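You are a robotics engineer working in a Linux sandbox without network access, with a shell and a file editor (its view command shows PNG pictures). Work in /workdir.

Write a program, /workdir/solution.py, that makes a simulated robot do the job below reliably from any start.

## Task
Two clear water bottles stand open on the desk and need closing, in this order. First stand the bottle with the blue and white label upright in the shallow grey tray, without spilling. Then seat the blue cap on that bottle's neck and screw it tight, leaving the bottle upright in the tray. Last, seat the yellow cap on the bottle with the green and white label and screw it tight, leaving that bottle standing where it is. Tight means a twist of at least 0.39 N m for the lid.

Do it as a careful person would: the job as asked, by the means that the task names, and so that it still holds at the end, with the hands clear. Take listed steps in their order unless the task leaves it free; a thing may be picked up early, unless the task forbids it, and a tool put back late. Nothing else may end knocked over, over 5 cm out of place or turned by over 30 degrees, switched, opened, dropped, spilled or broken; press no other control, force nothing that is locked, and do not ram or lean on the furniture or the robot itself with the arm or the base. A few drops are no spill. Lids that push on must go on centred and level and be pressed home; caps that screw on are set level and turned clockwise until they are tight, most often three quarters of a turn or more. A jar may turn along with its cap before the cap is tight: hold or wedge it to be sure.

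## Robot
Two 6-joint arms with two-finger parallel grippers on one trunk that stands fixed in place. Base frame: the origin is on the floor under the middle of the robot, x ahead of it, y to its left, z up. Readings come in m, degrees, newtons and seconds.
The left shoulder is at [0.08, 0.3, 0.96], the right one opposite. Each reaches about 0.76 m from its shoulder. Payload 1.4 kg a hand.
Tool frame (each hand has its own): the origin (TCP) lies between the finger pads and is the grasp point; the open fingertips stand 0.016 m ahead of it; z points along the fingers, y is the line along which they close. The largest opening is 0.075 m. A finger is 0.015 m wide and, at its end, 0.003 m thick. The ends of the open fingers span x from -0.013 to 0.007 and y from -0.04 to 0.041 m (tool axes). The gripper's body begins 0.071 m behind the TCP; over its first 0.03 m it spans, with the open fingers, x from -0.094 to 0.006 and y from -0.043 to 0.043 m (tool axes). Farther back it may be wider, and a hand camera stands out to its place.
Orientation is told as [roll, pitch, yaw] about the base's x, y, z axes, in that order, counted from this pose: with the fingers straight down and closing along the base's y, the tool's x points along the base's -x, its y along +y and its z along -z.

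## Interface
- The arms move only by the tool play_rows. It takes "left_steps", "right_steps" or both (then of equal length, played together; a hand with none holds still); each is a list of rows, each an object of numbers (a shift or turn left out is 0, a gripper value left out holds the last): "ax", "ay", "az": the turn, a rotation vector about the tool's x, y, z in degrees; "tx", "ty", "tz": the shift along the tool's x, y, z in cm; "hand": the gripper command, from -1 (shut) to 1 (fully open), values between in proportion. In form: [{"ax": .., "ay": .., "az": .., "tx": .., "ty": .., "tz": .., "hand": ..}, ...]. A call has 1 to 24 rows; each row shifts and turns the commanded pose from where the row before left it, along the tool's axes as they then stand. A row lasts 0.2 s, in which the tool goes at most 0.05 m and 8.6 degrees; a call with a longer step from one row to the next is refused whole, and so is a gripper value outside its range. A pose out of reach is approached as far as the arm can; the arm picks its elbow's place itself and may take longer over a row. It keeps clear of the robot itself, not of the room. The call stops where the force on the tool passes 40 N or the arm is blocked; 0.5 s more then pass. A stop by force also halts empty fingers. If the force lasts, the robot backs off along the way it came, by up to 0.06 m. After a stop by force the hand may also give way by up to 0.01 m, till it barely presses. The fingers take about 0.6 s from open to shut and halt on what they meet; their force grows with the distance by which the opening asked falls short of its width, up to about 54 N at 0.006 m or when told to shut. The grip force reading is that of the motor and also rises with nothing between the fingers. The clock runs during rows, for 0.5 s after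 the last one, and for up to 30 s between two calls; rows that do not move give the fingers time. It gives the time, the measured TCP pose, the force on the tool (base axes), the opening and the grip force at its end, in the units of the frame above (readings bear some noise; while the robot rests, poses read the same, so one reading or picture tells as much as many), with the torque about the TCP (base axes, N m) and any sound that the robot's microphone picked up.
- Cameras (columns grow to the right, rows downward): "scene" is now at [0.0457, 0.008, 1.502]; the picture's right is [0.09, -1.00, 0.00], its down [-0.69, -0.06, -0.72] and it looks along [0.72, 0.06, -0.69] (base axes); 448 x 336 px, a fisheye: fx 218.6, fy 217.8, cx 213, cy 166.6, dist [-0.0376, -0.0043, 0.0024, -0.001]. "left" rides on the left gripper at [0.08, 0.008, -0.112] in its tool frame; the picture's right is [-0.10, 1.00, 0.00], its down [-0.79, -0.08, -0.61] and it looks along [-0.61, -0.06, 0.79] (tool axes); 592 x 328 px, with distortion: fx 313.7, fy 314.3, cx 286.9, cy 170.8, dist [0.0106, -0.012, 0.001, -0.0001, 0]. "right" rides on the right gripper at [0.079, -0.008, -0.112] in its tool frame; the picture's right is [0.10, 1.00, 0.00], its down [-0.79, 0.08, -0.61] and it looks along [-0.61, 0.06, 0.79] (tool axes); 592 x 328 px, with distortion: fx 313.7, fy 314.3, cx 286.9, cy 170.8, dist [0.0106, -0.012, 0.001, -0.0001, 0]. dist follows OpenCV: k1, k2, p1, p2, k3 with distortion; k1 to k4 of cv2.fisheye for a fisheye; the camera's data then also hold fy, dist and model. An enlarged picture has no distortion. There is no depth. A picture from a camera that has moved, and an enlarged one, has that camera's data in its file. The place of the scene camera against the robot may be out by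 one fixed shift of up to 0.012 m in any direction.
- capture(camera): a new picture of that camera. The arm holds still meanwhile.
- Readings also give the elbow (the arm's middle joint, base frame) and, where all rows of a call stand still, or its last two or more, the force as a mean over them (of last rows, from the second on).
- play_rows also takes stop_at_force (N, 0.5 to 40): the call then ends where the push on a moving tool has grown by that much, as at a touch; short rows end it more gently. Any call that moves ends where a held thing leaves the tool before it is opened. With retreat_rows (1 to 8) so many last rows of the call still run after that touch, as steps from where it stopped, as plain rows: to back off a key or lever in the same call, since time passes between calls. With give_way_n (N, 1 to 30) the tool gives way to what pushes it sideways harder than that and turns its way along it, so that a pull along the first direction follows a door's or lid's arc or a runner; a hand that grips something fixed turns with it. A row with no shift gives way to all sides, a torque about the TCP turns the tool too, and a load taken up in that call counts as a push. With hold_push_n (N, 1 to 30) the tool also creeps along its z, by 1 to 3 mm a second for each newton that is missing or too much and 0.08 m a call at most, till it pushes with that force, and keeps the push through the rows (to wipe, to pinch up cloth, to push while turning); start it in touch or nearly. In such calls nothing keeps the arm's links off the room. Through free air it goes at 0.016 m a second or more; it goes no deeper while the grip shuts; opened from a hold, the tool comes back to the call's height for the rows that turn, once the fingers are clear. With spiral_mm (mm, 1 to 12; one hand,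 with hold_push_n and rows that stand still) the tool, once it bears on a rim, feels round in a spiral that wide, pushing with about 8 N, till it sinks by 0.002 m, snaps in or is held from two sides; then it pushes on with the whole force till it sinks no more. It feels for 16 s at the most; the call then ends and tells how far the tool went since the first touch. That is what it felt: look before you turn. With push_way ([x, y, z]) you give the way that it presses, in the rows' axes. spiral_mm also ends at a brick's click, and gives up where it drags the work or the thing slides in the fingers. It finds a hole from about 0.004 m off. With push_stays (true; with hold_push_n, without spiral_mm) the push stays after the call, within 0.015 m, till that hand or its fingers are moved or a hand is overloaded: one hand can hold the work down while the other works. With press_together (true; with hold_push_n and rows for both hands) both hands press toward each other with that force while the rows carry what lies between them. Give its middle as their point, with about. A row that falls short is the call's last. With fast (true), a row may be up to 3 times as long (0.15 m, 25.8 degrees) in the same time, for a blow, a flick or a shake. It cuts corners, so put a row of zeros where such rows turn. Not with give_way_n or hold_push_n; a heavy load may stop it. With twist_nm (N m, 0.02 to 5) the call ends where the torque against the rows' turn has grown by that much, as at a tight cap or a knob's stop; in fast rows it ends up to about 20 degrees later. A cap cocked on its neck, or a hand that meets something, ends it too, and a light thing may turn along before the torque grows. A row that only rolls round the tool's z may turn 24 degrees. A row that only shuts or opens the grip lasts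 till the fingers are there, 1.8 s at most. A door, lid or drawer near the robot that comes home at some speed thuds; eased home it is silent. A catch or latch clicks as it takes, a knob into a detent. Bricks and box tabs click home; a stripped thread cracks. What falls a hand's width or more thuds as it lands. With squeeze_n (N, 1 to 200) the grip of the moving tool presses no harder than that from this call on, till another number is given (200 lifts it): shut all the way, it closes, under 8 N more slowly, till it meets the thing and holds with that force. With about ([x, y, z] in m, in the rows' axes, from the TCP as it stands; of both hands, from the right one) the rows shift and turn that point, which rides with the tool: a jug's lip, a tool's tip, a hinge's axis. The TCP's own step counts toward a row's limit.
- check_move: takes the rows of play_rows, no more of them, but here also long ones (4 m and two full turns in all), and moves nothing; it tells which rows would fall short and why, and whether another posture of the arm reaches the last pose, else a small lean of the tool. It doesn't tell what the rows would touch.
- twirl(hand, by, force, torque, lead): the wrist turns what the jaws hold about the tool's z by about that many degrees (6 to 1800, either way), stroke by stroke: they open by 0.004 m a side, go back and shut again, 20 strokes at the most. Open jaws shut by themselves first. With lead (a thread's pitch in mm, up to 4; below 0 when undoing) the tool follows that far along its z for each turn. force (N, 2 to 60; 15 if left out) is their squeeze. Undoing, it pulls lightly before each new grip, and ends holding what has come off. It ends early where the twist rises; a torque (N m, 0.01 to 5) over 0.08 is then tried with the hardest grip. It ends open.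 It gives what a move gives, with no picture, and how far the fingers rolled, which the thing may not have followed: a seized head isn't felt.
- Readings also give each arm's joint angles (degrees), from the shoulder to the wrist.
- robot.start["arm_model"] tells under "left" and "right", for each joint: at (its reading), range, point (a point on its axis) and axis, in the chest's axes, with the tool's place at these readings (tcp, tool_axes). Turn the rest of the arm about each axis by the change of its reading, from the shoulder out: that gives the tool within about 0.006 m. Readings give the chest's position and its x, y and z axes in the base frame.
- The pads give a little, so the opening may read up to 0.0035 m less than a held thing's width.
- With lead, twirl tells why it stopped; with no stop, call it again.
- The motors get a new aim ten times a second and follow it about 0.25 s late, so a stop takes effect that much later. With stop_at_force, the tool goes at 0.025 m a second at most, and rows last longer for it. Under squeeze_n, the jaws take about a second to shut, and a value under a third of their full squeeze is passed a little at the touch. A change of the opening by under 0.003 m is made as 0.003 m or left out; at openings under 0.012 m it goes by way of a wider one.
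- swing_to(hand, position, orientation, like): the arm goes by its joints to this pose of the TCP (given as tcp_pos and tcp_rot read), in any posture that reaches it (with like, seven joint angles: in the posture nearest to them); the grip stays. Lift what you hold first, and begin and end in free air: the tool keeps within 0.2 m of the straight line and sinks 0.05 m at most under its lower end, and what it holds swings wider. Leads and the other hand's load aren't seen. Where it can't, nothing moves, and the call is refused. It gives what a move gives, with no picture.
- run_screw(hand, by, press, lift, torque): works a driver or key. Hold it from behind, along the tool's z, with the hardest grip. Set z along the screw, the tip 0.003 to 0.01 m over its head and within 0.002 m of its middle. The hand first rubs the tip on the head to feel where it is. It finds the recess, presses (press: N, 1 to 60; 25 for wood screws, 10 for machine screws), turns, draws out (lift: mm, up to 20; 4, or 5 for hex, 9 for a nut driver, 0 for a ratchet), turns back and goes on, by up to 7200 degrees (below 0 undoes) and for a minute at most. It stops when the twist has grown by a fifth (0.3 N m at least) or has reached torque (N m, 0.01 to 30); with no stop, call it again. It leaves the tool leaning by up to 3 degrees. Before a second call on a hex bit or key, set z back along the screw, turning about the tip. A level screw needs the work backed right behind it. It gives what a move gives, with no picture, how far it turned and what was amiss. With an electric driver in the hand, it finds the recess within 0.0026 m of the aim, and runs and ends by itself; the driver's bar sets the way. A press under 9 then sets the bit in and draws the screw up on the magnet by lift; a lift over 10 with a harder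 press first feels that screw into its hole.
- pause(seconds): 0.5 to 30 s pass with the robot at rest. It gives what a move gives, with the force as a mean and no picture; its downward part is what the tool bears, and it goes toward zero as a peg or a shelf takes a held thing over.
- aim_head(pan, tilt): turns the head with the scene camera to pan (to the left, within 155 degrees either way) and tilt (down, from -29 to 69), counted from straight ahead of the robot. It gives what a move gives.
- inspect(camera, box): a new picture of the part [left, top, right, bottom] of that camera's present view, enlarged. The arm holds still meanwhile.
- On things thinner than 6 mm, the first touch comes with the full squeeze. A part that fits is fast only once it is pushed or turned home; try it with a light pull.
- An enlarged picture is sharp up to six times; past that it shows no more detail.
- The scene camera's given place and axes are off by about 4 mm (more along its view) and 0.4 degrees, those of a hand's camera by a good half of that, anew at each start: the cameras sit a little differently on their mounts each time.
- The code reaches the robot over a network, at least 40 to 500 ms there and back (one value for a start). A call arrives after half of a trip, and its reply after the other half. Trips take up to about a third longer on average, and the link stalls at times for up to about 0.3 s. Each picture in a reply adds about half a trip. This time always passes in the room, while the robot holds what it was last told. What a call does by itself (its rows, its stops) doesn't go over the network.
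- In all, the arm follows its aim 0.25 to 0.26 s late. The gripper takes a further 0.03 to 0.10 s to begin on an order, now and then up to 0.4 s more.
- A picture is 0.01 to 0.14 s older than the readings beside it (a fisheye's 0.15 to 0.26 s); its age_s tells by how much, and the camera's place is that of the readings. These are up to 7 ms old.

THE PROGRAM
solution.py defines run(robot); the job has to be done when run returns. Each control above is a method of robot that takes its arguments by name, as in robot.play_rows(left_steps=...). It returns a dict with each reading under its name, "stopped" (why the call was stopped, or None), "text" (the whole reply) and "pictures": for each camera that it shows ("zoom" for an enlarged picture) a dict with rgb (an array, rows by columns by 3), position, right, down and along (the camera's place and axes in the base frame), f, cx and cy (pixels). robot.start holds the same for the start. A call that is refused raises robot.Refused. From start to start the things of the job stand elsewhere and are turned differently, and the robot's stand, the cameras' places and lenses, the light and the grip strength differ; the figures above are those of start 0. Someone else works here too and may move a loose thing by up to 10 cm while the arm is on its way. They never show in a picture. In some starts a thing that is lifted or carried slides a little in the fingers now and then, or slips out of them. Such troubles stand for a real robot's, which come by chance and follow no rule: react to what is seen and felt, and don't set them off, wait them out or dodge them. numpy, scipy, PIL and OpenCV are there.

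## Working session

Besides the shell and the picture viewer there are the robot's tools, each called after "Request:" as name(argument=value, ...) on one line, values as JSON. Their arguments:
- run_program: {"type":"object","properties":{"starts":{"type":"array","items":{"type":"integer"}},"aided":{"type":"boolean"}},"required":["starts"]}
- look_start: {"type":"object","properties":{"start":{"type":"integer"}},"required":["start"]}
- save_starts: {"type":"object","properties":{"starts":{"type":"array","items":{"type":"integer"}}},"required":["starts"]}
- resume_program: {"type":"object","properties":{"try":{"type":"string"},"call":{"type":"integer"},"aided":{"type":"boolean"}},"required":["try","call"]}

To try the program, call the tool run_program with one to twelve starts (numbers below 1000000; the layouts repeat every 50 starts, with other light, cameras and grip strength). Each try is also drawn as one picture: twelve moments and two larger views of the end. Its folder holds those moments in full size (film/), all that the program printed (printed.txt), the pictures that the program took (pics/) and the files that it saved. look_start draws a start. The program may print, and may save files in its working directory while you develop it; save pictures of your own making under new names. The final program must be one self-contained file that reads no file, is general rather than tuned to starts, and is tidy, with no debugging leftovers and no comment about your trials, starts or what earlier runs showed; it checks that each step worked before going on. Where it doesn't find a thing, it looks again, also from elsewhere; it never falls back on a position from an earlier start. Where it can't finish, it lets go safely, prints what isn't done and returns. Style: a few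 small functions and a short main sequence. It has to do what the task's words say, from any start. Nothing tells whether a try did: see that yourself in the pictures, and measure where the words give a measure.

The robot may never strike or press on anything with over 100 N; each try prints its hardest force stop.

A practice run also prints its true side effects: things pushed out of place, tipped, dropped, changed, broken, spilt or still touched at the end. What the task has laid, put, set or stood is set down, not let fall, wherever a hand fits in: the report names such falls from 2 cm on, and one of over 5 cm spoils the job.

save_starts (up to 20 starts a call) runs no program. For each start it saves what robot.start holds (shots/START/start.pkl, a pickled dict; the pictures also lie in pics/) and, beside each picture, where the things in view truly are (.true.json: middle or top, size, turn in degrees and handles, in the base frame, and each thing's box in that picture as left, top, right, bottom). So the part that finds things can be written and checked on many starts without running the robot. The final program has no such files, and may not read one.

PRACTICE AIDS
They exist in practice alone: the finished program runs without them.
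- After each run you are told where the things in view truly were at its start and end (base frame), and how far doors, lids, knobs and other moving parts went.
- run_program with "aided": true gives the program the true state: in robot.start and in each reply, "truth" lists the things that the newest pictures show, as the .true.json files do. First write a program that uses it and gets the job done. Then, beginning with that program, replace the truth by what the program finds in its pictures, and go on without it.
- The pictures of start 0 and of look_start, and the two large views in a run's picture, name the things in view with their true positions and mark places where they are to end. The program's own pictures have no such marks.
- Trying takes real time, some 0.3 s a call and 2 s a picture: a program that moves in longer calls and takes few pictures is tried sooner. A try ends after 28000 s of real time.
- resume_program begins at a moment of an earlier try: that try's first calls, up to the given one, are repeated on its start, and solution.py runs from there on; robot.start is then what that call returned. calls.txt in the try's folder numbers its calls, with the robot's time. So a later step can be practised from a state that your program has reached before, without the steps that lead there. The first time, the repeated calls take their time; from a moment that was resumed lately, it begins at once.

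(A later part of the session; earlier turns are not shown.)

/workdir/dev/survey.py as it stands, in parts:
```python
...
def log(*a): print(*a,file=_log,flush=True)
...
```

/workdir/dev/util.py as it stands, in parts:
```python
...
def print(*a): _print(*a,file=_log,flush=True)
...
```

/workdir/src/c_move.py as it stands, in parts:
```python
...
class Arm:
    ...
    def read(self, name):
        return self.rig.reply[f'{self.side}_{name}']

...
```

View /workdir/m.png

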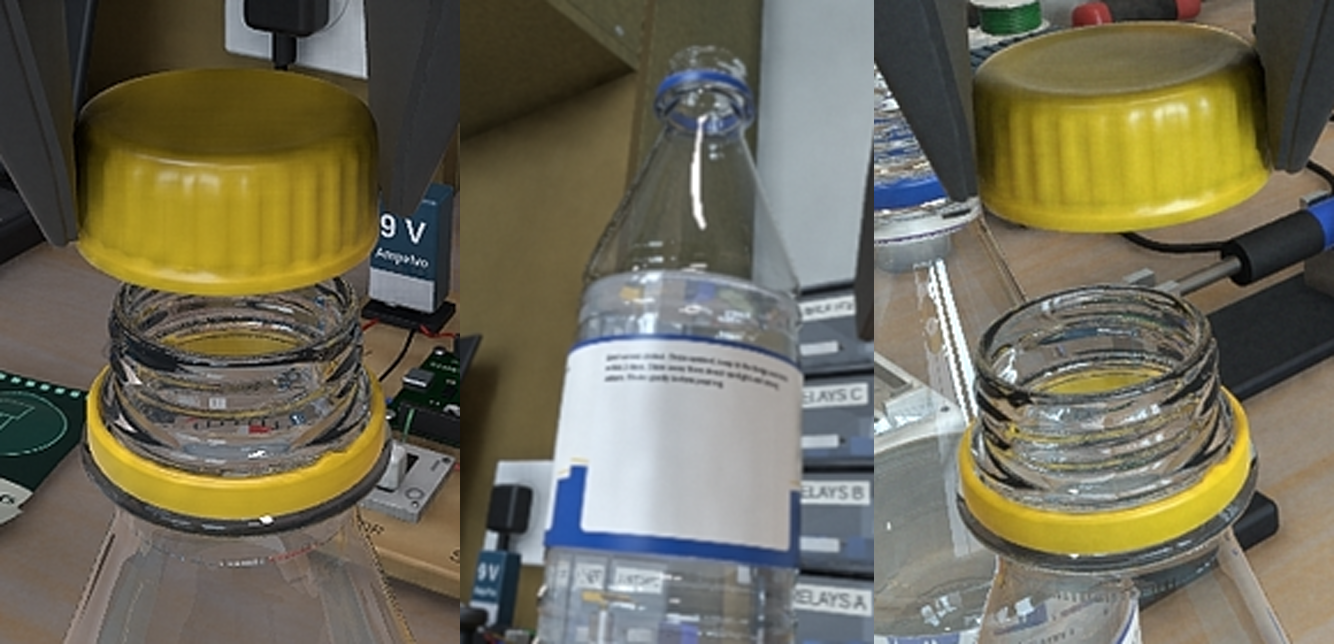

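```bash
cd /workdir && ls && ls src dev runs && cat src/a_geom.py src/b_arm.py
```

```text
dev
lay.py
m.png
m1.png
pics
runs
shots
solution.py
src
start0
dev:
base.py
camx.py
chk_cam.py
e1.py
e2.py
e3.py
e4.py
e5.py
e6.py
kin.py
layouts.py
mont.py
show.py
survey.py
t1.py
t2.py
t3.py
util.py

runs:
002_start1
004_start0
005_start0
006_start18
007_start18
008_start18
009_start18
010_start1
010_start12
010_start25
010_start4
010_start5
010_start7

src:
a_geom.py
b_arm.py
c_move.py
"""Stands the blue bottle in the tray, then screws the caps onto the blue and the green bottle.

One hand steadies a bottle while the other, leaning outwards for reach, turns the cap about the
neck in short strokes. The scene camera finds the things; the hand cameras guide the last stretch.
"""
import cv2
import numpy as np
from scipy.optimize import minimize
from scipy.spatial.transform import Rotation

UP = np.array([0.0, 0.0, 1.0])
FINGERS_DOWN = np.diag([-1.0, 1.0, -1.0])

# Sizes of the things (m); heights on a bottle count from its foot.
DESK = 0.76
BOTTLE_R, BOTTLE_H = 0.032, 0.213
CAP_R, CAP_H = 0.016, 0.0132
TRAY_L, TRAY_W, TRAY_H, TRAY_FLOOR = 0.15, 0.08, 0.012, 0.003


class Trouble(Exception):
    """A step did not work out."""


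# ---------------------------------------------------------------- geometry

def turn(vector):
    return Rotation.from_rotvec(vector).as_matrix()


def turn_of(matrix):
    return Rotation.from_matrix(matrix).as_rotvec()


def unit(v):
    return v / np.linalg.norm(v, axis=-1, keepdims=True)


def tool_axes(heading, lean):
    """Axes of a hand whose fingers lean from straight down towards a heading (degrees)."""
    return Rotation.from_euler('ZY', [heading, -lean], degrees=True).as_matrix() @ FINGERS_DOWN


def level(heading):
    return np.array([np.cos(np.radians(heading)), np.sin(np.radians(heading)), 0.0])


def between(a, b, step=0.02, angle=5.0):
    """Poses along the straight way from pose a to pose b, without a."""
    spin = turn_of(b[1] @ a[1].T)
    n = int(max(np.linalg.norm(b[0] - a[0]) / step, np.degrees(np.linalg.norm(spin)) / angle)) + 1
    return [(a[0] + (b[0] - a[0]) * k / n, turn(spin * k / n) @ a[1]) for k in range(1, n + 1)]


def swung(pose, centre, degrees):
    """The pose turned about the upright line through centre."""
    spin = turn(np.radians(degrees) * UP)
    return centre + spin @ (pose[0] - centre), spin @ pose[1]


def shifted(pose, shift):
    return pose[0] + shift, pose[1]


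# ---------------------------------------------------------------- arm model

BASE = {'left': np.array([0.06, 0.3, 0.96]), 'right': np.array([0.06, -0.3, 0.96])}
OTHER = {'left': 'right', 'right': 'left'}
SHOULDER, UPPER, FORE, FORE_BEND, WRIST, HAND, CRANK = 0.02, 0.264, 0.2523, 13.76, 0.0737, 0.167, 0.043
LOWEST = np.array([-100.0, -80.0, FORE_BEND, -88.0, -88.0, -118.0])
HIGHEST = np.array([100.0, 118.0, 165.0, 88.0, 88.0, 118.0])
# Balls (x, y, z, radius in the tool frame) that cover the open hand and its camera.
HAND_BALLS = np.array(
    [(-0.043, 0, z, 0.036) for z in (-0.167, -0.135, -0.105)]
    + [(x, y, -0.074, 0.021) for x in (-0.076, -0.044, -0.012) for y in (-0.067, -0.022, 0.022, 0.067)]
    + [(x, s * y, z, r) for s in (-1, 1) for x, y, z, r in (
        (-0.05, 0.054, -0.044, 0.02), (-0.018, 0.054, -0.042, 0.018), (-0.015, 0.044, -0.018, 0.013),
        (-0.002, 0.04, 0.006, 0.008))]
    + [(-0.088, 0, -0.115, 0.024), (0.012, 0, -0.12, 0.012), (0.045, 0, -0.12, 0.012), (0.087, 0, -0.12, 0.022)])


def joints_for(side, poses):
    """Joint angles (heading, shoulder, elbow, wrist pitch, wrist yaw, roll) per pose; nan out of reach."""
    p, axes = np.array([a for a, _ in poses]), np.array([a for _, a in poses])
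    wrist = p - HAND * axes[:, :, 2] - CRANK * axes[:, :, 0] - BASE[side]
    heading = np.arctan2(wrist[:, 1], wrist[:, 0])
    local = turn(-heading[:, None] * UP) @ axes
    pitch = np.arctan2(local[:, 0, 2], local[:, 2, 2]) % (2 * np.pi)
    yaw = np.arcsin(np.clip(local[:, 1, 2], -1, 1))
    rest = Rotation.from_euler('YX', np.c_[pitch, -yaw]).inv().as_matrix() @ local
    out = np.hypot(wrist[:, 0], wrist[:, 1]) - SHOULDER - WRIST * np.sin(pitch)
    high = wrist[:, 2] - WRIST * np.cos(pitch)
    cosine = (out ** 2 + high ** 2 - UPPER ** 2 - FORE ** 2) / (2 * UPPER * FORE)
    bend = np.arccos(np.where(np.abs(cosine) <= 1, cosine, np.nan))
    shoulder = np.arctan2(out, high) - np.arctan2(FORE * np.sin(bend), UPPER + FORE * np.cos(bend))
    elbow = bend + np.radians(FORE_BEND)
    roll = np.arctan2(rest[:, 1, 0], rest[:, 0, 0])
    return np.degrees(np.c_[heading, shoulder, elbow, pitch - shoulder - elbow, yaw, roll])


def skeleton(side, joints):
    """Per row of joint angles: the points from shoulder to hand root, the wrist motor, and the tool's pose."""
    heading, shoulder, elbow, pitch, yaw, roll = np.radians(np.atleast_2d(joints)).T
    out = np.c_[np.cos(heading), np.sin(heading), 0 * heading]

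    def link(angle):
        return np.sin(angle)[:, None] * out + np.cos(angle)[:, None] * UP

    total = shoulder + elbow + pitch
    links = [BASE[side] + SHOULDER * out, UPPER * link(shoulder),
             FORE * link(shoulder + elbow - np.radians(FORE_BEND)), WRIST * link(total)]
    points = np.cumsum(links, axis=0)
    axes = Rotation.from_euler('ZYX', np.c_[heading, total, -yaw]).as_matrix() @ turn(roll[:, None] * UP)
    motor = points[3] + 0.06 * link(total - np.pi / 2)
    return points, motor, points[3] + HAND * axes[:, :, 2] + CRANK * axes[:, :, 0], axes


def poses_of(side, joints):
    return list(zip(*skeleton(side, joints)[2:]))


def arm_balls(side, joints):
    """Balls (x, y, z, radius) that cover the arm, per row of joint angles."""
    points, motor, p, axes = skeleton(side, joints)
    links = [points[i] + t * (points[i + 1] - points[i]) for i in (0, 1) for t in (0.2, 0.4, 0.6, 0.8, 1)]
    hand = p[:, None] + HAND_BALLS[:, :3] @ axes.transpose(0, 2, 1)
    centres = np.concatenate([np.stack(links + [motor], axis=1), hand], axis=1)
    radii = np.r_[np.full(len(links) + 1, 0.045), HAND_BALLS[:, 3]]
    return np.dstack([centres, np.broadcast_to(radii, centres.shape[:2])])


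def bottle_balls(foot):
    shape = [(z, 0.034) for z in np.arange(0.02, 0.15, 0.025)] + [(0.175, 0.024), (0.2, 0.02)]
    return np.array([[*(foot + z * UP), r] for z, r in shape])


def gap(balls, obstacles):
    """Least distance between each row's balls and the obstacle balls."""
    d = np.linalg.norm(balls[:, :, None, :3] - obstacles[:, :3], axis=-1)
    return (d - balls[:, :, None, 3] - obstacles[:, 3]).min(axis=(1, 2))


def slack(joints):
    """Degrees left to the nearest joint limit, per row."""
    return np.nan_to_num(np.minimum(joints - LOWEST, HIGHEST - joints).min(axis=1), nan=-99)


def room(side, joints, obstacles):
    """Clearance of the arm per row of joint angles; -1 where it is out of reach or too near the desk."""
    balls = arm_balls(side, np.nan_to_num(joints))
    bulky = balls[:, balls[0, :, 3] > 0.015]
    above_desk = (bulky[:, :, 2] - bulky[:, :, 3]).min(axis=1) > DESK + 0.015
    return np.where((slack(joints) > 2) & above_desk, gap(balls, obstacles), -1)
```

```bash
cd /workdir && cat src/c_move.py dev/camx.py dev/survey.py dev/show.py dev/mont.py
```

```text
# ---------------------------------------------------------------- moving

PARK = np.array([12.0, -25.0, 110.0, 55.0, 0.0, 0.0])  # for the left arm; the right one mirrors it
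SAFE_GAP = 0.025


class Arm:
    """One arm: its commanded pose, its readings and its ways of moving."""

    def __init__(self, rig, side):
        self.rig, self.side = rig, side
        self.command = self.pose

    def read(self, name):
        return self.rig.reply[f'{self.side}_{name}']

    @property
    def pose(self):
        axes = Rotation.from_euler('xyz', self.read('tcp_rot'), degrees=True).as_matrix() @ FINGERS_DOWN
        return np.array(self.read('tcp_pos')), axes

    @property
    def joints(self):
        return joints_for(self.side, [self.pose])[0]

    def balls(self):
        return arm_balls(self.side, self.joints)[0]

    def send(self, rows, **options):
        self.rig.reply = self.rig.robot.play_rows(**{f'{self.side}_steps': rows}, **options)
        return self.rig.reply['stopped']

    def follow(self, poses, **options):
        """Moves through the poses; gives the reason if the move was stopped."""
        for first in range(0, len(poses), 24):
            part = poses[first:first + 24]
            rows = []
            for (p0, axes0), (p1, axes1) in zip([self.command] + part, part):
                step = np.r_[100 * (p1 - p0) @ axes0, np.degrees(turn_of(axes0.T @ axes1))]
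                rows.append(dict(zip(('tx', 'ty', 'tz', 'ax', 'ay', 'az'), step.tolist())))
            stopped = self.send(rows, **options)
            if stopped and 'measured' in stopped:
                self.command = self.pose
            elif stopped:
                dense = [p for a, b in zip([self.command] + part, part) for p in between(a, b, 0.0005, 0.3)]
                self.command = min(dense, key=lambda p: np.linalg.norm(p[0] - self.pose[0]))
            if stopped:
                return stopped
            self.command = part[-1]
        return None

    def go(self, pose, step=0.02, angle=5.0, **options):
        return self.follow(between(self.command, pose, step, angle), **options)

    def shift(self, shift, step=0.02, **options):
        return self.go(shifted(self.command, shift), step, **options)

    def grip(self, opening, **options):
        """Sets the fingers to an opening (m) and gives the width they reach."""
        self.send([{'hand': float(np.clip(opening / 0.0375 - 1, -1, 1))}], **options)
        return self.read('gripper_width')

    def arrive(self, pose, away, tolerance=0.001):
        """Brings the readings onto the pose, coming each time from `away`, so that friction lags alike."""
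        aim = pose
        for _ in range(3):
            start = shifted(aim, away)
            loose = poses_of(self.side, joints_for(self.side, [start]) + [0.9, 0, 0, 0, -1.2, 1.2])[0]
            stopped = self.follow(between(self.command, loose) + [loose, start] + between(start, aim, 0.008))
            if stopped:
                return stopped
            miss, twist = pose[0] - self.pose[0], pose[1] @ self.pose[1].T
            if np.linalg.norm(miss) < tolerance and np.linalg.norm(turn_of(twist)) < 0.012:
                break
            aim = aim[0] + miss, twist @ aim[1]
        return None

    def travel(self, goal, obstacles):
        """Goes to the goal joint angles by the shortest way that keeps clear of the obstacles."""
        way = route(self.side, joints_for(self.side, [self.command])[0], goal, obstacles)
        poses = poses_of(self.side, way)
        stopped = self.follow([p for a, b in zip([self.command] + poses, poses) for p in between(a, b, 0.04, 8)])
        if stopped:
            raise Trouble(f'the {self.side} arm was stopped on its way: {stopped}')

    def park(self, obstacles):
        self.travel(PARK * ([1, 1, 1, 1, 1, 1] if self.side == 'left' else [-1, 1, 1, 1, 1, 1]), obstacles)


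def joint_line(corners):
    rows = [np.linspace(a, b, int(np.max(np.abs(b - a) * [1.5, 1.5, 1.2, 1, 1, 1]) / 4.5) + 2)[1:]
            for a, b in zip(corners, corners[1:])]
    return np.vstack(rows)


def route(side, start, goal, obstacles):
    """Joint angles from start to goal: directly, or by lifting the arm at either end."""
    ends = room(side, np.array([start, goal]), obstacles)
    lifts = [np.array([0, -a, b, 0, 0, 0]) for a, b in ((0, 0), (15, 0), (30, 0), (20, 20), (40, 20), (0, -20))]
    best = None
    for first in lifts:
        for last in lifts:
            way = joint_line([start, start + first, goal + last, goal])
            wanted = np.minimum(SAFE_GAP, np.minimum(ends[0] + np.abs(way - start).max(axis=1) * 0.001,
                                                     ends[1] + np.abs(way - goal).max(axis=1) * 0.001))
            lack = max(0.0, (wanted - room(side, way, obstacles)).max())
            cost = len(way) + 5000 * lack
            if best is None or cost < best[0]:
                best = cost, lack, way
    if best[1] > 0.015:
        raise Trouble(f'the {side} arm has no clear way')
    return best[2]


def bearing(side, point):
    return np.degrees(np.arctan2(*(point - BASE[side])[1::-1]))


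def merit(side, poses, obstacles):
    """How good a run of poses is: its clearance up to a comfortable one, less for nearness to joint limits."""
    joints = joints_for(side, poses)
    return min(room(side, joints, obstacles).min(), 0.04) - 0.001 * max(0.0, 12 - slack(joints).min())

class Cam:
    def __init__(self, pic):
        self.rgb = pic.get('rgb')
        self.pos = np.array(pic['position'], float)
        u, _, vt = np.linalg.svd(np.array([pic['right'], pic['down'], pic['along']], float).T)
        self.R = u @ vt
        self.K = np.array([[pic['f'], 0, pic['cx']], [0, pic.get('fy', pic['f']), pic['cy']], [0, 0, 1.0]])
        self.dist = np.array(pic['dist'], float) if pic.get('dist') is not None else np.zeros(5)
        self.fisheye = pic.get('model') == 'fisheye'
    def project(self, pts):
        p = (np.asarray(pts, float).reshape(-1, 3) - self.pos) @ self.R
        z = np.zeros(3)
        f = cv2.fisheye.projectPoints if self.fisheye else cv2.projectPoints
        return f(p.reshape(-1, 1, 3), z, z, self.K, self.dist)[0].reshape(-1, 2)
def readpose(r,h): return np.array(r[h+'_tcp_pos']),Rotation.from_euler('xyz',r[h+'_tcp_rot'],degrees=True).as_matrix()@FINGERS_DOWN
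import pickle
_log=open('log.txt','w'); LOG=[]
np.set_printoptions(precision=4,suppress=True,linewidth=200)
def log(*a): print(*a,file=_log,flush=True)
class Rig:
    def __init__(s,robot):
        s.robot=robot; s.reply=robot.start; s.arms={h:Arm(s,h) for h in BASE}
    def keep(s,r,key,tag):
        s.last=r
        LOG.append(dict(tag=tag,pic=r['pictures'][key],truth=r.get('truth'),read={k:v for k,v in s.reply.items() if k not in('pictures','truth','text')}))
        return Cam(r['pictures'][key])
    def snap(s,c,tag=''):
        cam=s.keep(s.robot.capture(camera=c),c,tag)
        if c=='scene': s.scene=cam
        return cam
    def zoom(s,c,box,tag=''): return s.keep(s.robot.inspect(camera=c,box=[int(v) for v in box]),'zoom',tag)
    def look(s,p,w=37,tag=''):
        u,v=s.scene.project(p)[0]; return s.zoom('scene',[u-w,v-w,u+w,v+w],tag)
    def things(s,name): return sorted([t for t in s.last['truth'] if t['name']==name and 'centre' in t],key=lambda t:t['centre'][1])
    def near(s,name,p): return min(s.things(name),key=lambda t:np.linalg.norm(np.array(t['centre'][:2])-p[:2]))
def foot(t): return np.r_[t['centre'][:2],DESK]
GRASP=np.array([-0.001,0,0.011])
def run(robot):
    g=Rig(robot); L,R=g.arms['left'],g.arms['right']
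    for a in (L,R):
        a.follow(poses_of(a.side,joint_line([a.joints,a.joints+[0,-35,0,0,0,0]]))); a.park(np.array([[0,0,5,.1]]))
    robot.aim_head(pan=0,tilt=52); robot.pause(seconds=1.5); g.snap('scene','scene')
    blue,green=[foot(t) for t in g.things('water bottle')]; bcap,ycap=[foot(t) for t in g.things('lid')]; tray=foot(g.things('grey battery tray')[0])
    g.look([.48,.2,.82],70,'tileL'); g.look([.48,-.17,.80],70,'tileR')
    for n,p in (('blue',blue+.11*UP),('green',green+.11*UP),('bcap',bcap),('ycap',ycap),('tray',tray)): g.look(p,37,'z'+n)
    obs=lambda a,*b: np.vstack([bottle_balls(x) for x in b]+[g.arms[OTHER[a.side]].balls()])
    for nm,b,o in (('blue',blue,green),('green',green,blue)):
        c=[(merit('right',[(b+.1*UP-d*level(h),tool_axes(h,l)) for d in (0,.03,.06,.09)],obs(R,o))-1e-4*abs(h-bearing('right',b))-1e-4*abs(l-80),h,l) for h in bearing('right',b)+np.arange(-60,61,5) for l in (75,80,85,90)]
        m,h,l=max(c); log(nm,'hold',m,h,l)
        P=(b+.1*UP-.09*level(h),tool_axes(h,l))
        R.travel(joints_for('right',[P])[0],obs(R,b,o)); R.arrive(P,-.015*level(h)); log('arrive',1000*(R.pose[0]-P[0]))
        g.snap('right','pre'+nm); g.zoom('right',[140,0,440,300],'zpre'+nm)
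    R.park(obs(R,blue,green))
    c=[(merit('left',[(ycap+(.007+d)*UP-tool_axes(h,35)@GRASP,tool_axes(h,35)) for d in (0,.03,.06)],obs(L,blue,green))-1e-4*abs(h-bearing('left',ycap)),h) for h in bearing('left',ycap)+np.arange(-90,91,5)]
    m,h=max(c); log('pick',m,h); A=tool_axes(h,35); P=(ycap+.007*UP-A@GRASP,A)
    L.travel(joints_for('left',[shifted(P,.06*UP)])[0],obs(L,blue,green)); L.arrive(shifted(P,.025*UP),.015*UP); log('arrive',1000*(L.pose[0]-P[0]))
    g.snap('left','precap'); g.zoom('left',[190,20,390,180],'zprecap')
    log(L.shift(-.05*UP,0.005,stop_at_force=10)); log('touch',1000*(L.pose[0]-P[0]),L.read('wrist_force'))
    g.snap('left','touch')
    log(L.grip(0)); L.shift(.06*UP); g.zoom('left',[190,60,390,220],'zheld')
    t=g.near('lid',L.pose[0]); log('held',1000*(t['centre']-L.pose[0])@L.pose[1],t['tilt'])
    neck=green+(BOTTLE_H+.018)*UP; b=bearing('left',neck)
    for k,dh in enumerate((30,0,-30)):
        A=tool_axes(b+dh,35); P=(neck-A@GRASP,A)
        if k==0: L.travel(joints_for('left',[shifted(P,.02*UP)])[0],obs(L,blue,green))
        else: L.follow([swung(L.command,neck,-5*i) for i in range(1,7)])
        L.arrive(P,.012*UP); g.snap('left','hover'); g.zoom('left',[190,20,390,180],'zhover')
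        t=g.near('lid',L.pose[0]); log('hover',dh,'miss',1000*(L.pose[0]-P[0]),'true-neck',1000*(t['centre']-neck),'in tool',1000*(t['centre']-L.pose[0])@L.pose[1],'tilt',t['tilt'],'yaw',t['yaw'])
    pickle.dump(LOG,open('log.pkl','wb'))
import sys,pickle,cv2,numpy as np
# show.py tags scale cols runs...
tags=sys.argv[1].split(','); sc=float(sys.argv[2]); cols=int(sys.argv[3]); ims=[]
for r in sys.argv[4:]:
    L=pickle.load(open(r+'/log.pkl','rb'))
    for t in tags:
        t,*k=t.split(':'); es=[e for e in L if e['tag']==t]
        for e in ([es[int(k[0])]] if k else es):
            im=cv2.resize(e['pic']['rgb'][:,:,::-1],None,fx=sc,fy=sc,interpolation=cv2.INTER_AREA)
            cv2.putText(im,r.split('_')[-1]+' '+t,(3,12),0,.4,(0,255,0)); ims.append(im)
h=max(i.shape[0] for i in ims);w=max(i.shape[1] for i in ims)
W=np.zeros((h*((len(ims)+cols-1)//cols),w*cols,3),np.uint8)
for k,i in enumerate(ims): W[h*(k//cols):h*(k//cols)+i.shape[0],w*(k%cols):w*(k%cols)+i.shape[1]]=i
cv2.imwrite('/workdir/m.png',W)
import sys
from PIL import Image, ImageDraw
out,cols,*fs=sys.argv[1:]
cols=int(cols); ims=[Image.open(f).convert('RGB') for f in fs]
w=max(i.width for i in ims);h=max(i.height for i in ims)
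W=Image.new('RGB',(w*cols,h*((len(ims)+cols-1)//cols)))
for k,i in enumerate(ims):
    ImageDraw.Draw(i).text((3,3),fs[k].split('/')[-1],fill=(255,255,0))
    W.paste(i,(w*(k%cols),h*(k//cols)))
W.save(out)
```

```bash
cd /workdir && python3 dev/show.py scene,tileL,tileR 1 3 runs/010_start1 runs/010_start4 runs/010_start12 && cat dev/layouts.py | head -40; cat runs/010_start5/log.txt
```

```text
import json
LAY={}
for s in range(30):
    b=[];tray=None
    for c in ['scene','left','right']:
        for t in json.load(open(f'/workdir/shots/{s}/pics/000_{c}.true.json'))['things']:
            if t['name']=='water bottle' and t['centre'][:2] not in b: b.append(t['centre'][:2])
            if t['name']=='grey battery tray' and 'top' in t: tray=t['top'][:2]
    b.sort(key=lambda p:p[1])
    LAY[s]=dict(blue=b[0],green=b[1],tray=tray,bcap=[tray[0]+.1,tray[1]-.08],ycap=[tray[0]+.1,tray[1]+.39])
blue hold 0.013563435470374778 96.12374347583601 75
arrive [-0.4009 -0.2136 -0.3   ]
green hold 0.036 10.0 75
arrive [-18.0673 -71.0717  15.4   ]
pick 0.04 -8.471144633014829
arrive [ 0.7507  0.2499 25.0629]
stopped in row 11 (left hand): the force on the tool changed by as much as was asked; the commanded pose now lies on the row's line, as far along as the tool got
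touch [-2.1493  0.5499 -4.7371] [-0.2, 0.3, 0.2]
0.0303
held [-5.3508 -1.2888  8.7154] 1
hover 30 miss [ 1.1165 -0.0132  0.0629] true-neck [ 2. -6.  5.] in tool [-4.8281 -5.9167  7.6741] tilt 1 yaw -83.0
hover 0 miss [-0.4435 -0.5161  0.0629] true-neck [ 1. -7.  5.] in tool [-7.7361 -4.6634  9.6734] tilt 1 yaw -112.0
hover -30 miss [0.8004 0.9303 1.5629] true-neck [ 2. -6.  4.] in tool [-7.9617 -2.0191 12.8368] tilt 3 yaw -142.0
```

View /workdir/m.png

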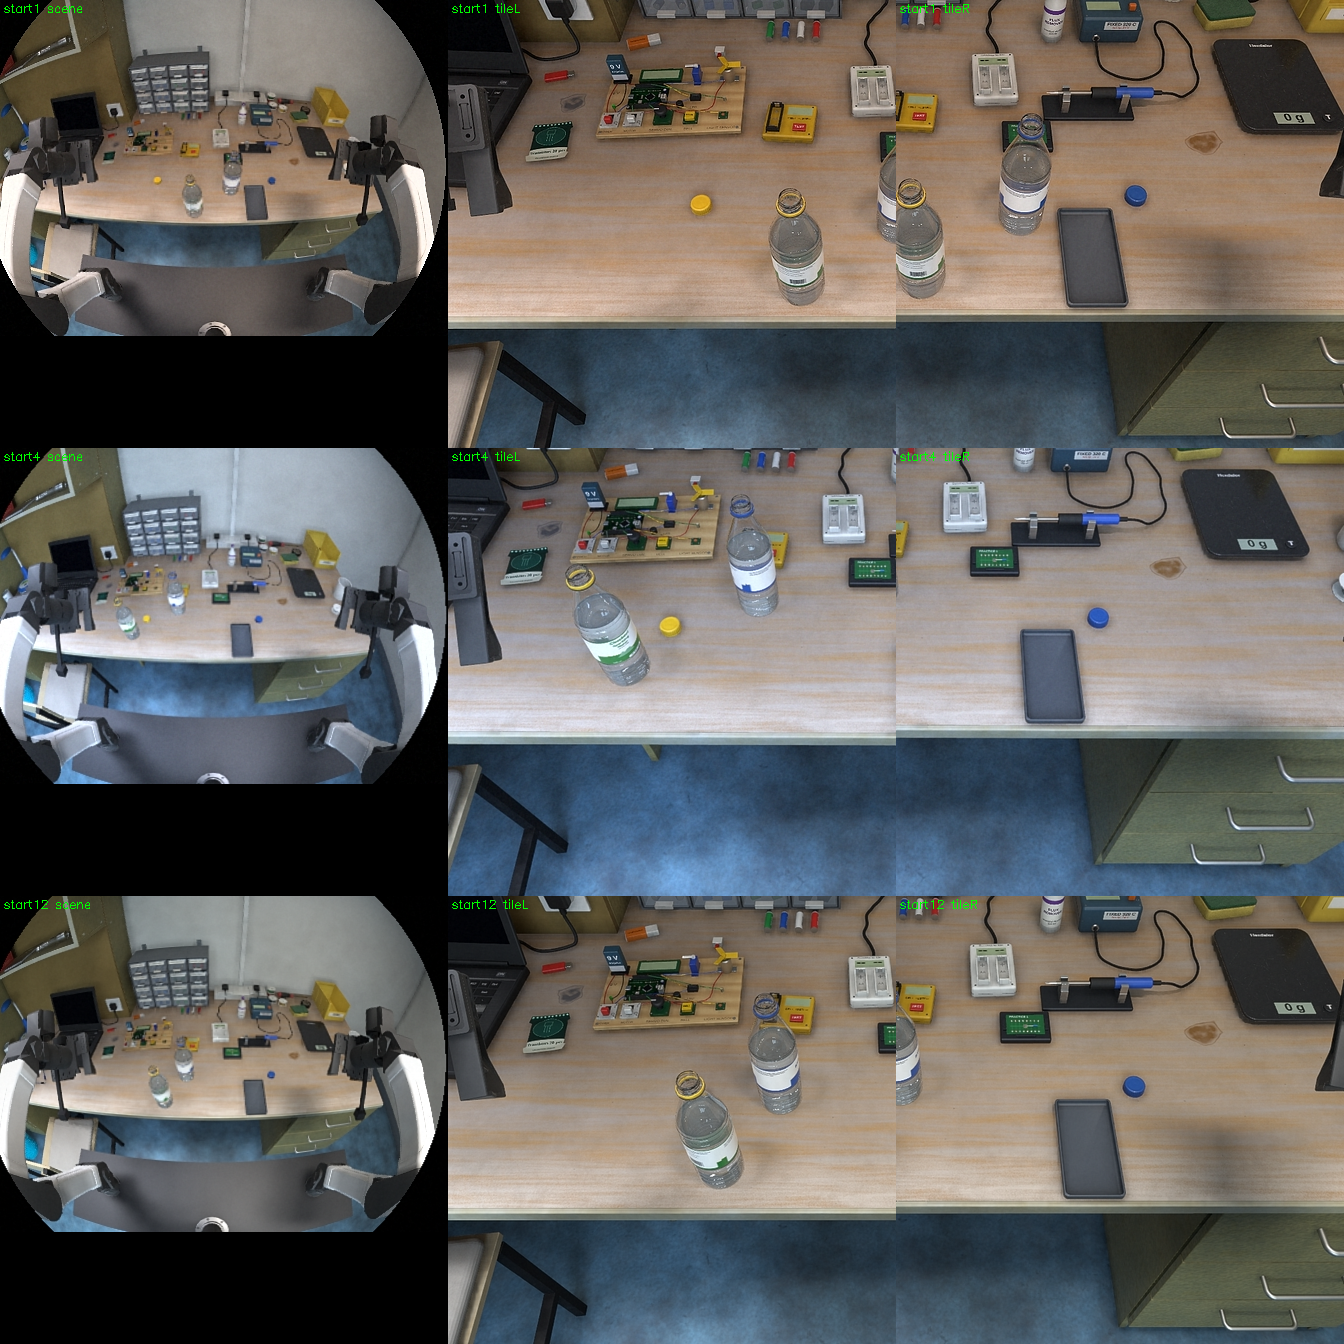

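```bash
cd /workdir && python3 dev/show.py preblue,precap,zhover:1 0.75 3 runs/010_start1 runs/010_start4 runs/010_start7 runs/010_start25
```

```text
(no output)
```

View /workdir/m.png

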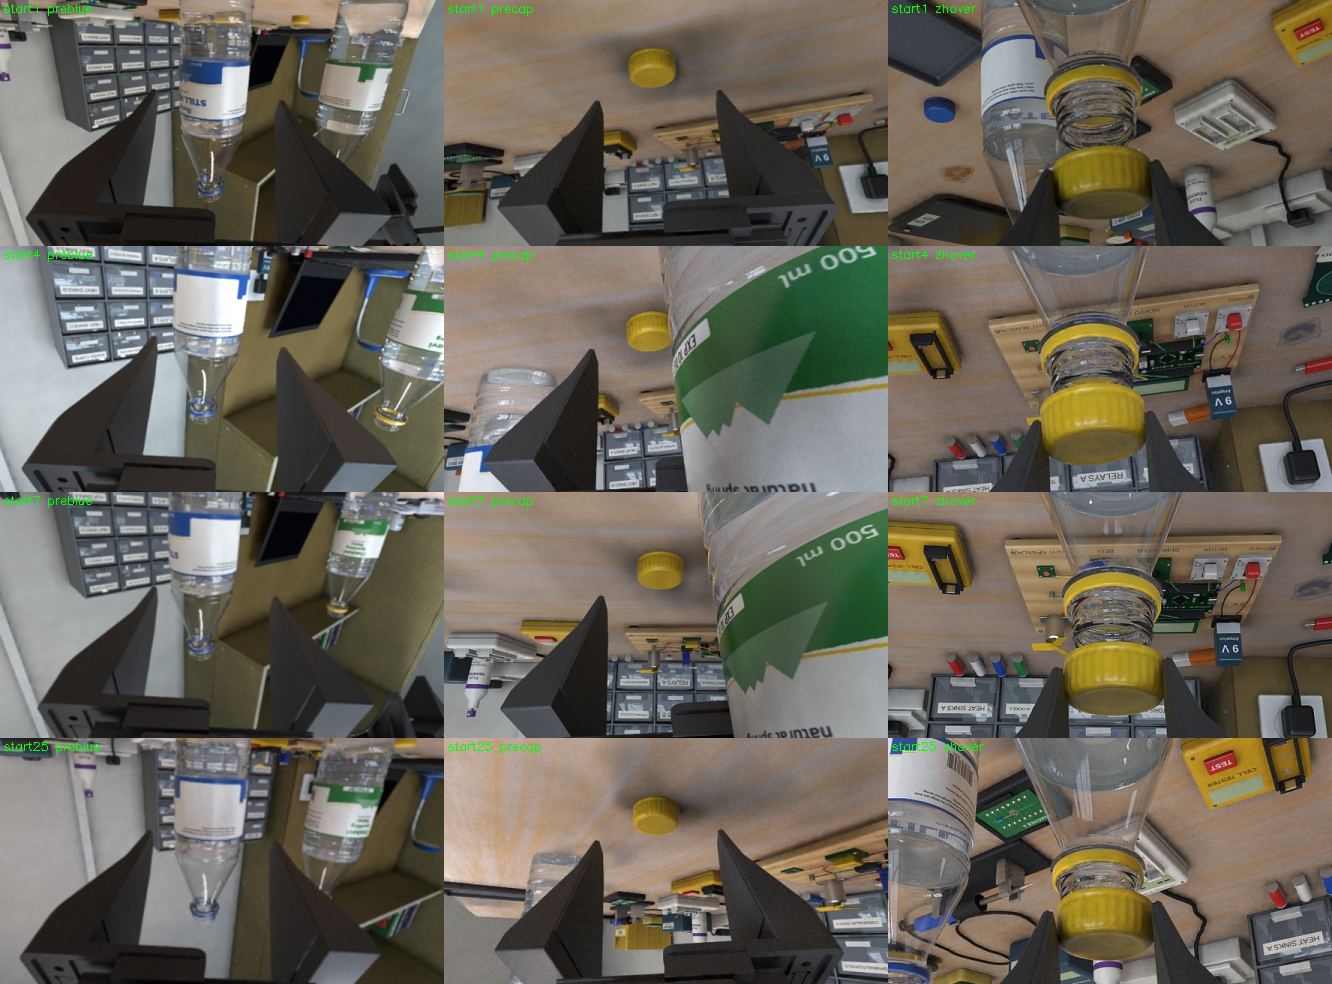

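```bash
cd /workdir && cat > dev/v0.py <<'E'
import pickle,glob,sys
sys.path.insert(0,'/workdir/dev')
exec(open('/workdir/src/a_geom.py').read())
from scipy.ndimage import map_coordinates
np.set_printoptions(precision=4,suppress=True,linewidth=200)
def load(r): return pickle.load(open(r+'/log.pkl','rb'))
E
cat > dev/v1.py <<'E'
exec(open('/workdir/dev/v0.py').read())
L=load('runs/010_start1')
for e in L: print(e['tag'],e['pic']['rgb'].shape,{k:(np.round(v,3).tolist() if k in('f','cx','cy','fy') else '') for k,v in e['pic'].items() if k in('f','cx','cy','fy')})
print(L[3]['truth'][:3])
ims=[]
for r in ['runs/010_start1','runs/010_start4']:
    L=load(r)
    for t in ['zblue','zgreen']:
        e=[e for e in L if e['tag']==t][0]; ims.append(e['pic']['rgb'][:,:,::-1])
cv2.imwrite('m.png',cv2.resize(np.hstack([i[60:400,120:330] for i in ims]),None,fx=1.7,fy=1.7,interpolation=cv2.INTER_CUBIC))
E
python3 dev/v1.py; ls runs/010_start5; cat runs/010_start5/calls.txt | head -40
```

```text
scene (336, 448, 3) {'f': 218.6, 'cx': 213.0, 'cy': 166.6, 'fy': 217.8}
tileL (448, 448, 3) {'f': 576.3, 'cx': 402.8, 'cy': 166.1}
tileR (448, 448, 3) {'f': 588.6, 'cx': 76.1, 'cy': 156.1}
zblue (448, 448, 3) {'f': 1271.9, 'cx': 114.0, 'cy': 190.1}
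zgreen (448, 448, 3) {'f': 1239.0, 'cx': 358.2, 'cy': 44.6}
zbcap (448, 448, 3) {'f': 1170.4, 'cx': -113.3, 'cy': 137.4}
zycap (448, 448, 3) {'f': 1178.1, 'cx': 550.6, 'cy': 136.8}
ztray (448, 448, 3) {'f': 1195.7, 'cx': -21.8, 'cy': 3.9}
preblue (328, 592, 3) {'f': 313.7, 'cx': 286.9, 'cy': 170.8, 'fy': 314.3}
zpreblue (328, 592, 3) {'f': 344.3, 'cx': 292.5, 'cy': 186.9}
pregreen (328, 592, 3) {'f': 313.7, 'cx': 286.9, 'cy': 170.8, 'fy': 314.3}
zpregreen (328, 592, 3) {'f': 344.3, 'cx': 292.5, 'cy': 186.9}
precap (328, 592, 3) {'f': 313.7, 'cx': 286.9, 'cy': 170.8, 'fy': 314.3}
zprecap (328, 592, 3) {'f': 645.0, 'cx': 289.5, 'cy': 309.3}
touch (328, 592, 3) {'f': 313.7, 'cx': 286.9, 'cy': 170.8, 'fy': 314.3}
zheld (328, 592, 3) {'f': 644.7, 'cx': 289.5, 'cy': 227.1}
hover (328, 592, 3) {'f': 313.7, 'cx': 286.9, 'cy': 170.8, 'fy': 314.3}
zhover (328, 592, 3) {'f': 645.0, 'cx': 289.5, 'cy': 309.3}
hover (328, 592, 3) {'f': 313.7, 'cx': 286.9, 'cy': 170.8, 'fy': 314.3}
zhover (328, 592, 3) {'f': 645.0, 'cx': 289.5, 'cy': 309.3}
hover (328, 592, 3) {'f': 313.7, 'cx': 286.9, 'cy': 170.8, 'fy': 314.3}
zhover (328, 592, 3) {'f': 645.0, 'cx': 289.5, 'cy': 309.3}
[{'name': 'water bottle', 'centre': [0.494, -0.066, 0.866], 'size': [0.064, 0.064, 0.213], 'yaw': 19.0, 'tilt': 0, 'foot_top_z': [0.76, 0.973]}, {'name': 'grey battery tray', 'top': [0.43, -0.16, 0.763], 'size': [0.136, 0.068], 'yaw': 0.0}, {'name': 'water bottle', 'centre': [0.398, 0.071, 0.866], 'size': [0.064, 0.064, 0.213], 'yaw': 153.0, 'tilt': 0, 'foot_top_z': [0.76, 0.973]}]
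calls.txt
film
film.png
log.pkl
log.txt
pics
printed.txt
solution.py
1 3.0 s play_rows
2 5.3 s play_rows
3 8.3 s play_rows
4 10.6 s play_rows
5 11.9 s aim_head
6 14.0 s pause
7 14.1 s capture
8 14.2 s inspect
9 14.4 s inspect
10 14.6 s inspect
11 14.8 s inspect
12 14.9 s inspect
13 15.1 s inspect
14 15.2 s inspect
15 21.1 s play_rows
16 22.7 s play_rows
17 24.3 s play_rows
18 26.0 s play_rows
19 27.6 s play_rows
20 27.7 s capture
21 27.9 s inspect
22 33.7 s play_rows
23 36.5 s play_rows
24 37.4 s play_rows
25 38.2 s play_rows
26 39.0 s play_rows
27 39.1 s capture
28 39.3 s inspect
29 44.8 s play_rows
30 45.7 s play_rows
31 50.5 s play_rows
32 52.3 s play_rows
33 53.9 s play_rows
34 54.0 s capture
35 54.2 s inspect
36 57.0 s play_rows
37 57.1 s capture
38 58.9 s play_rows
39 60.1 s play_rows
40 60.3 s inspect
```

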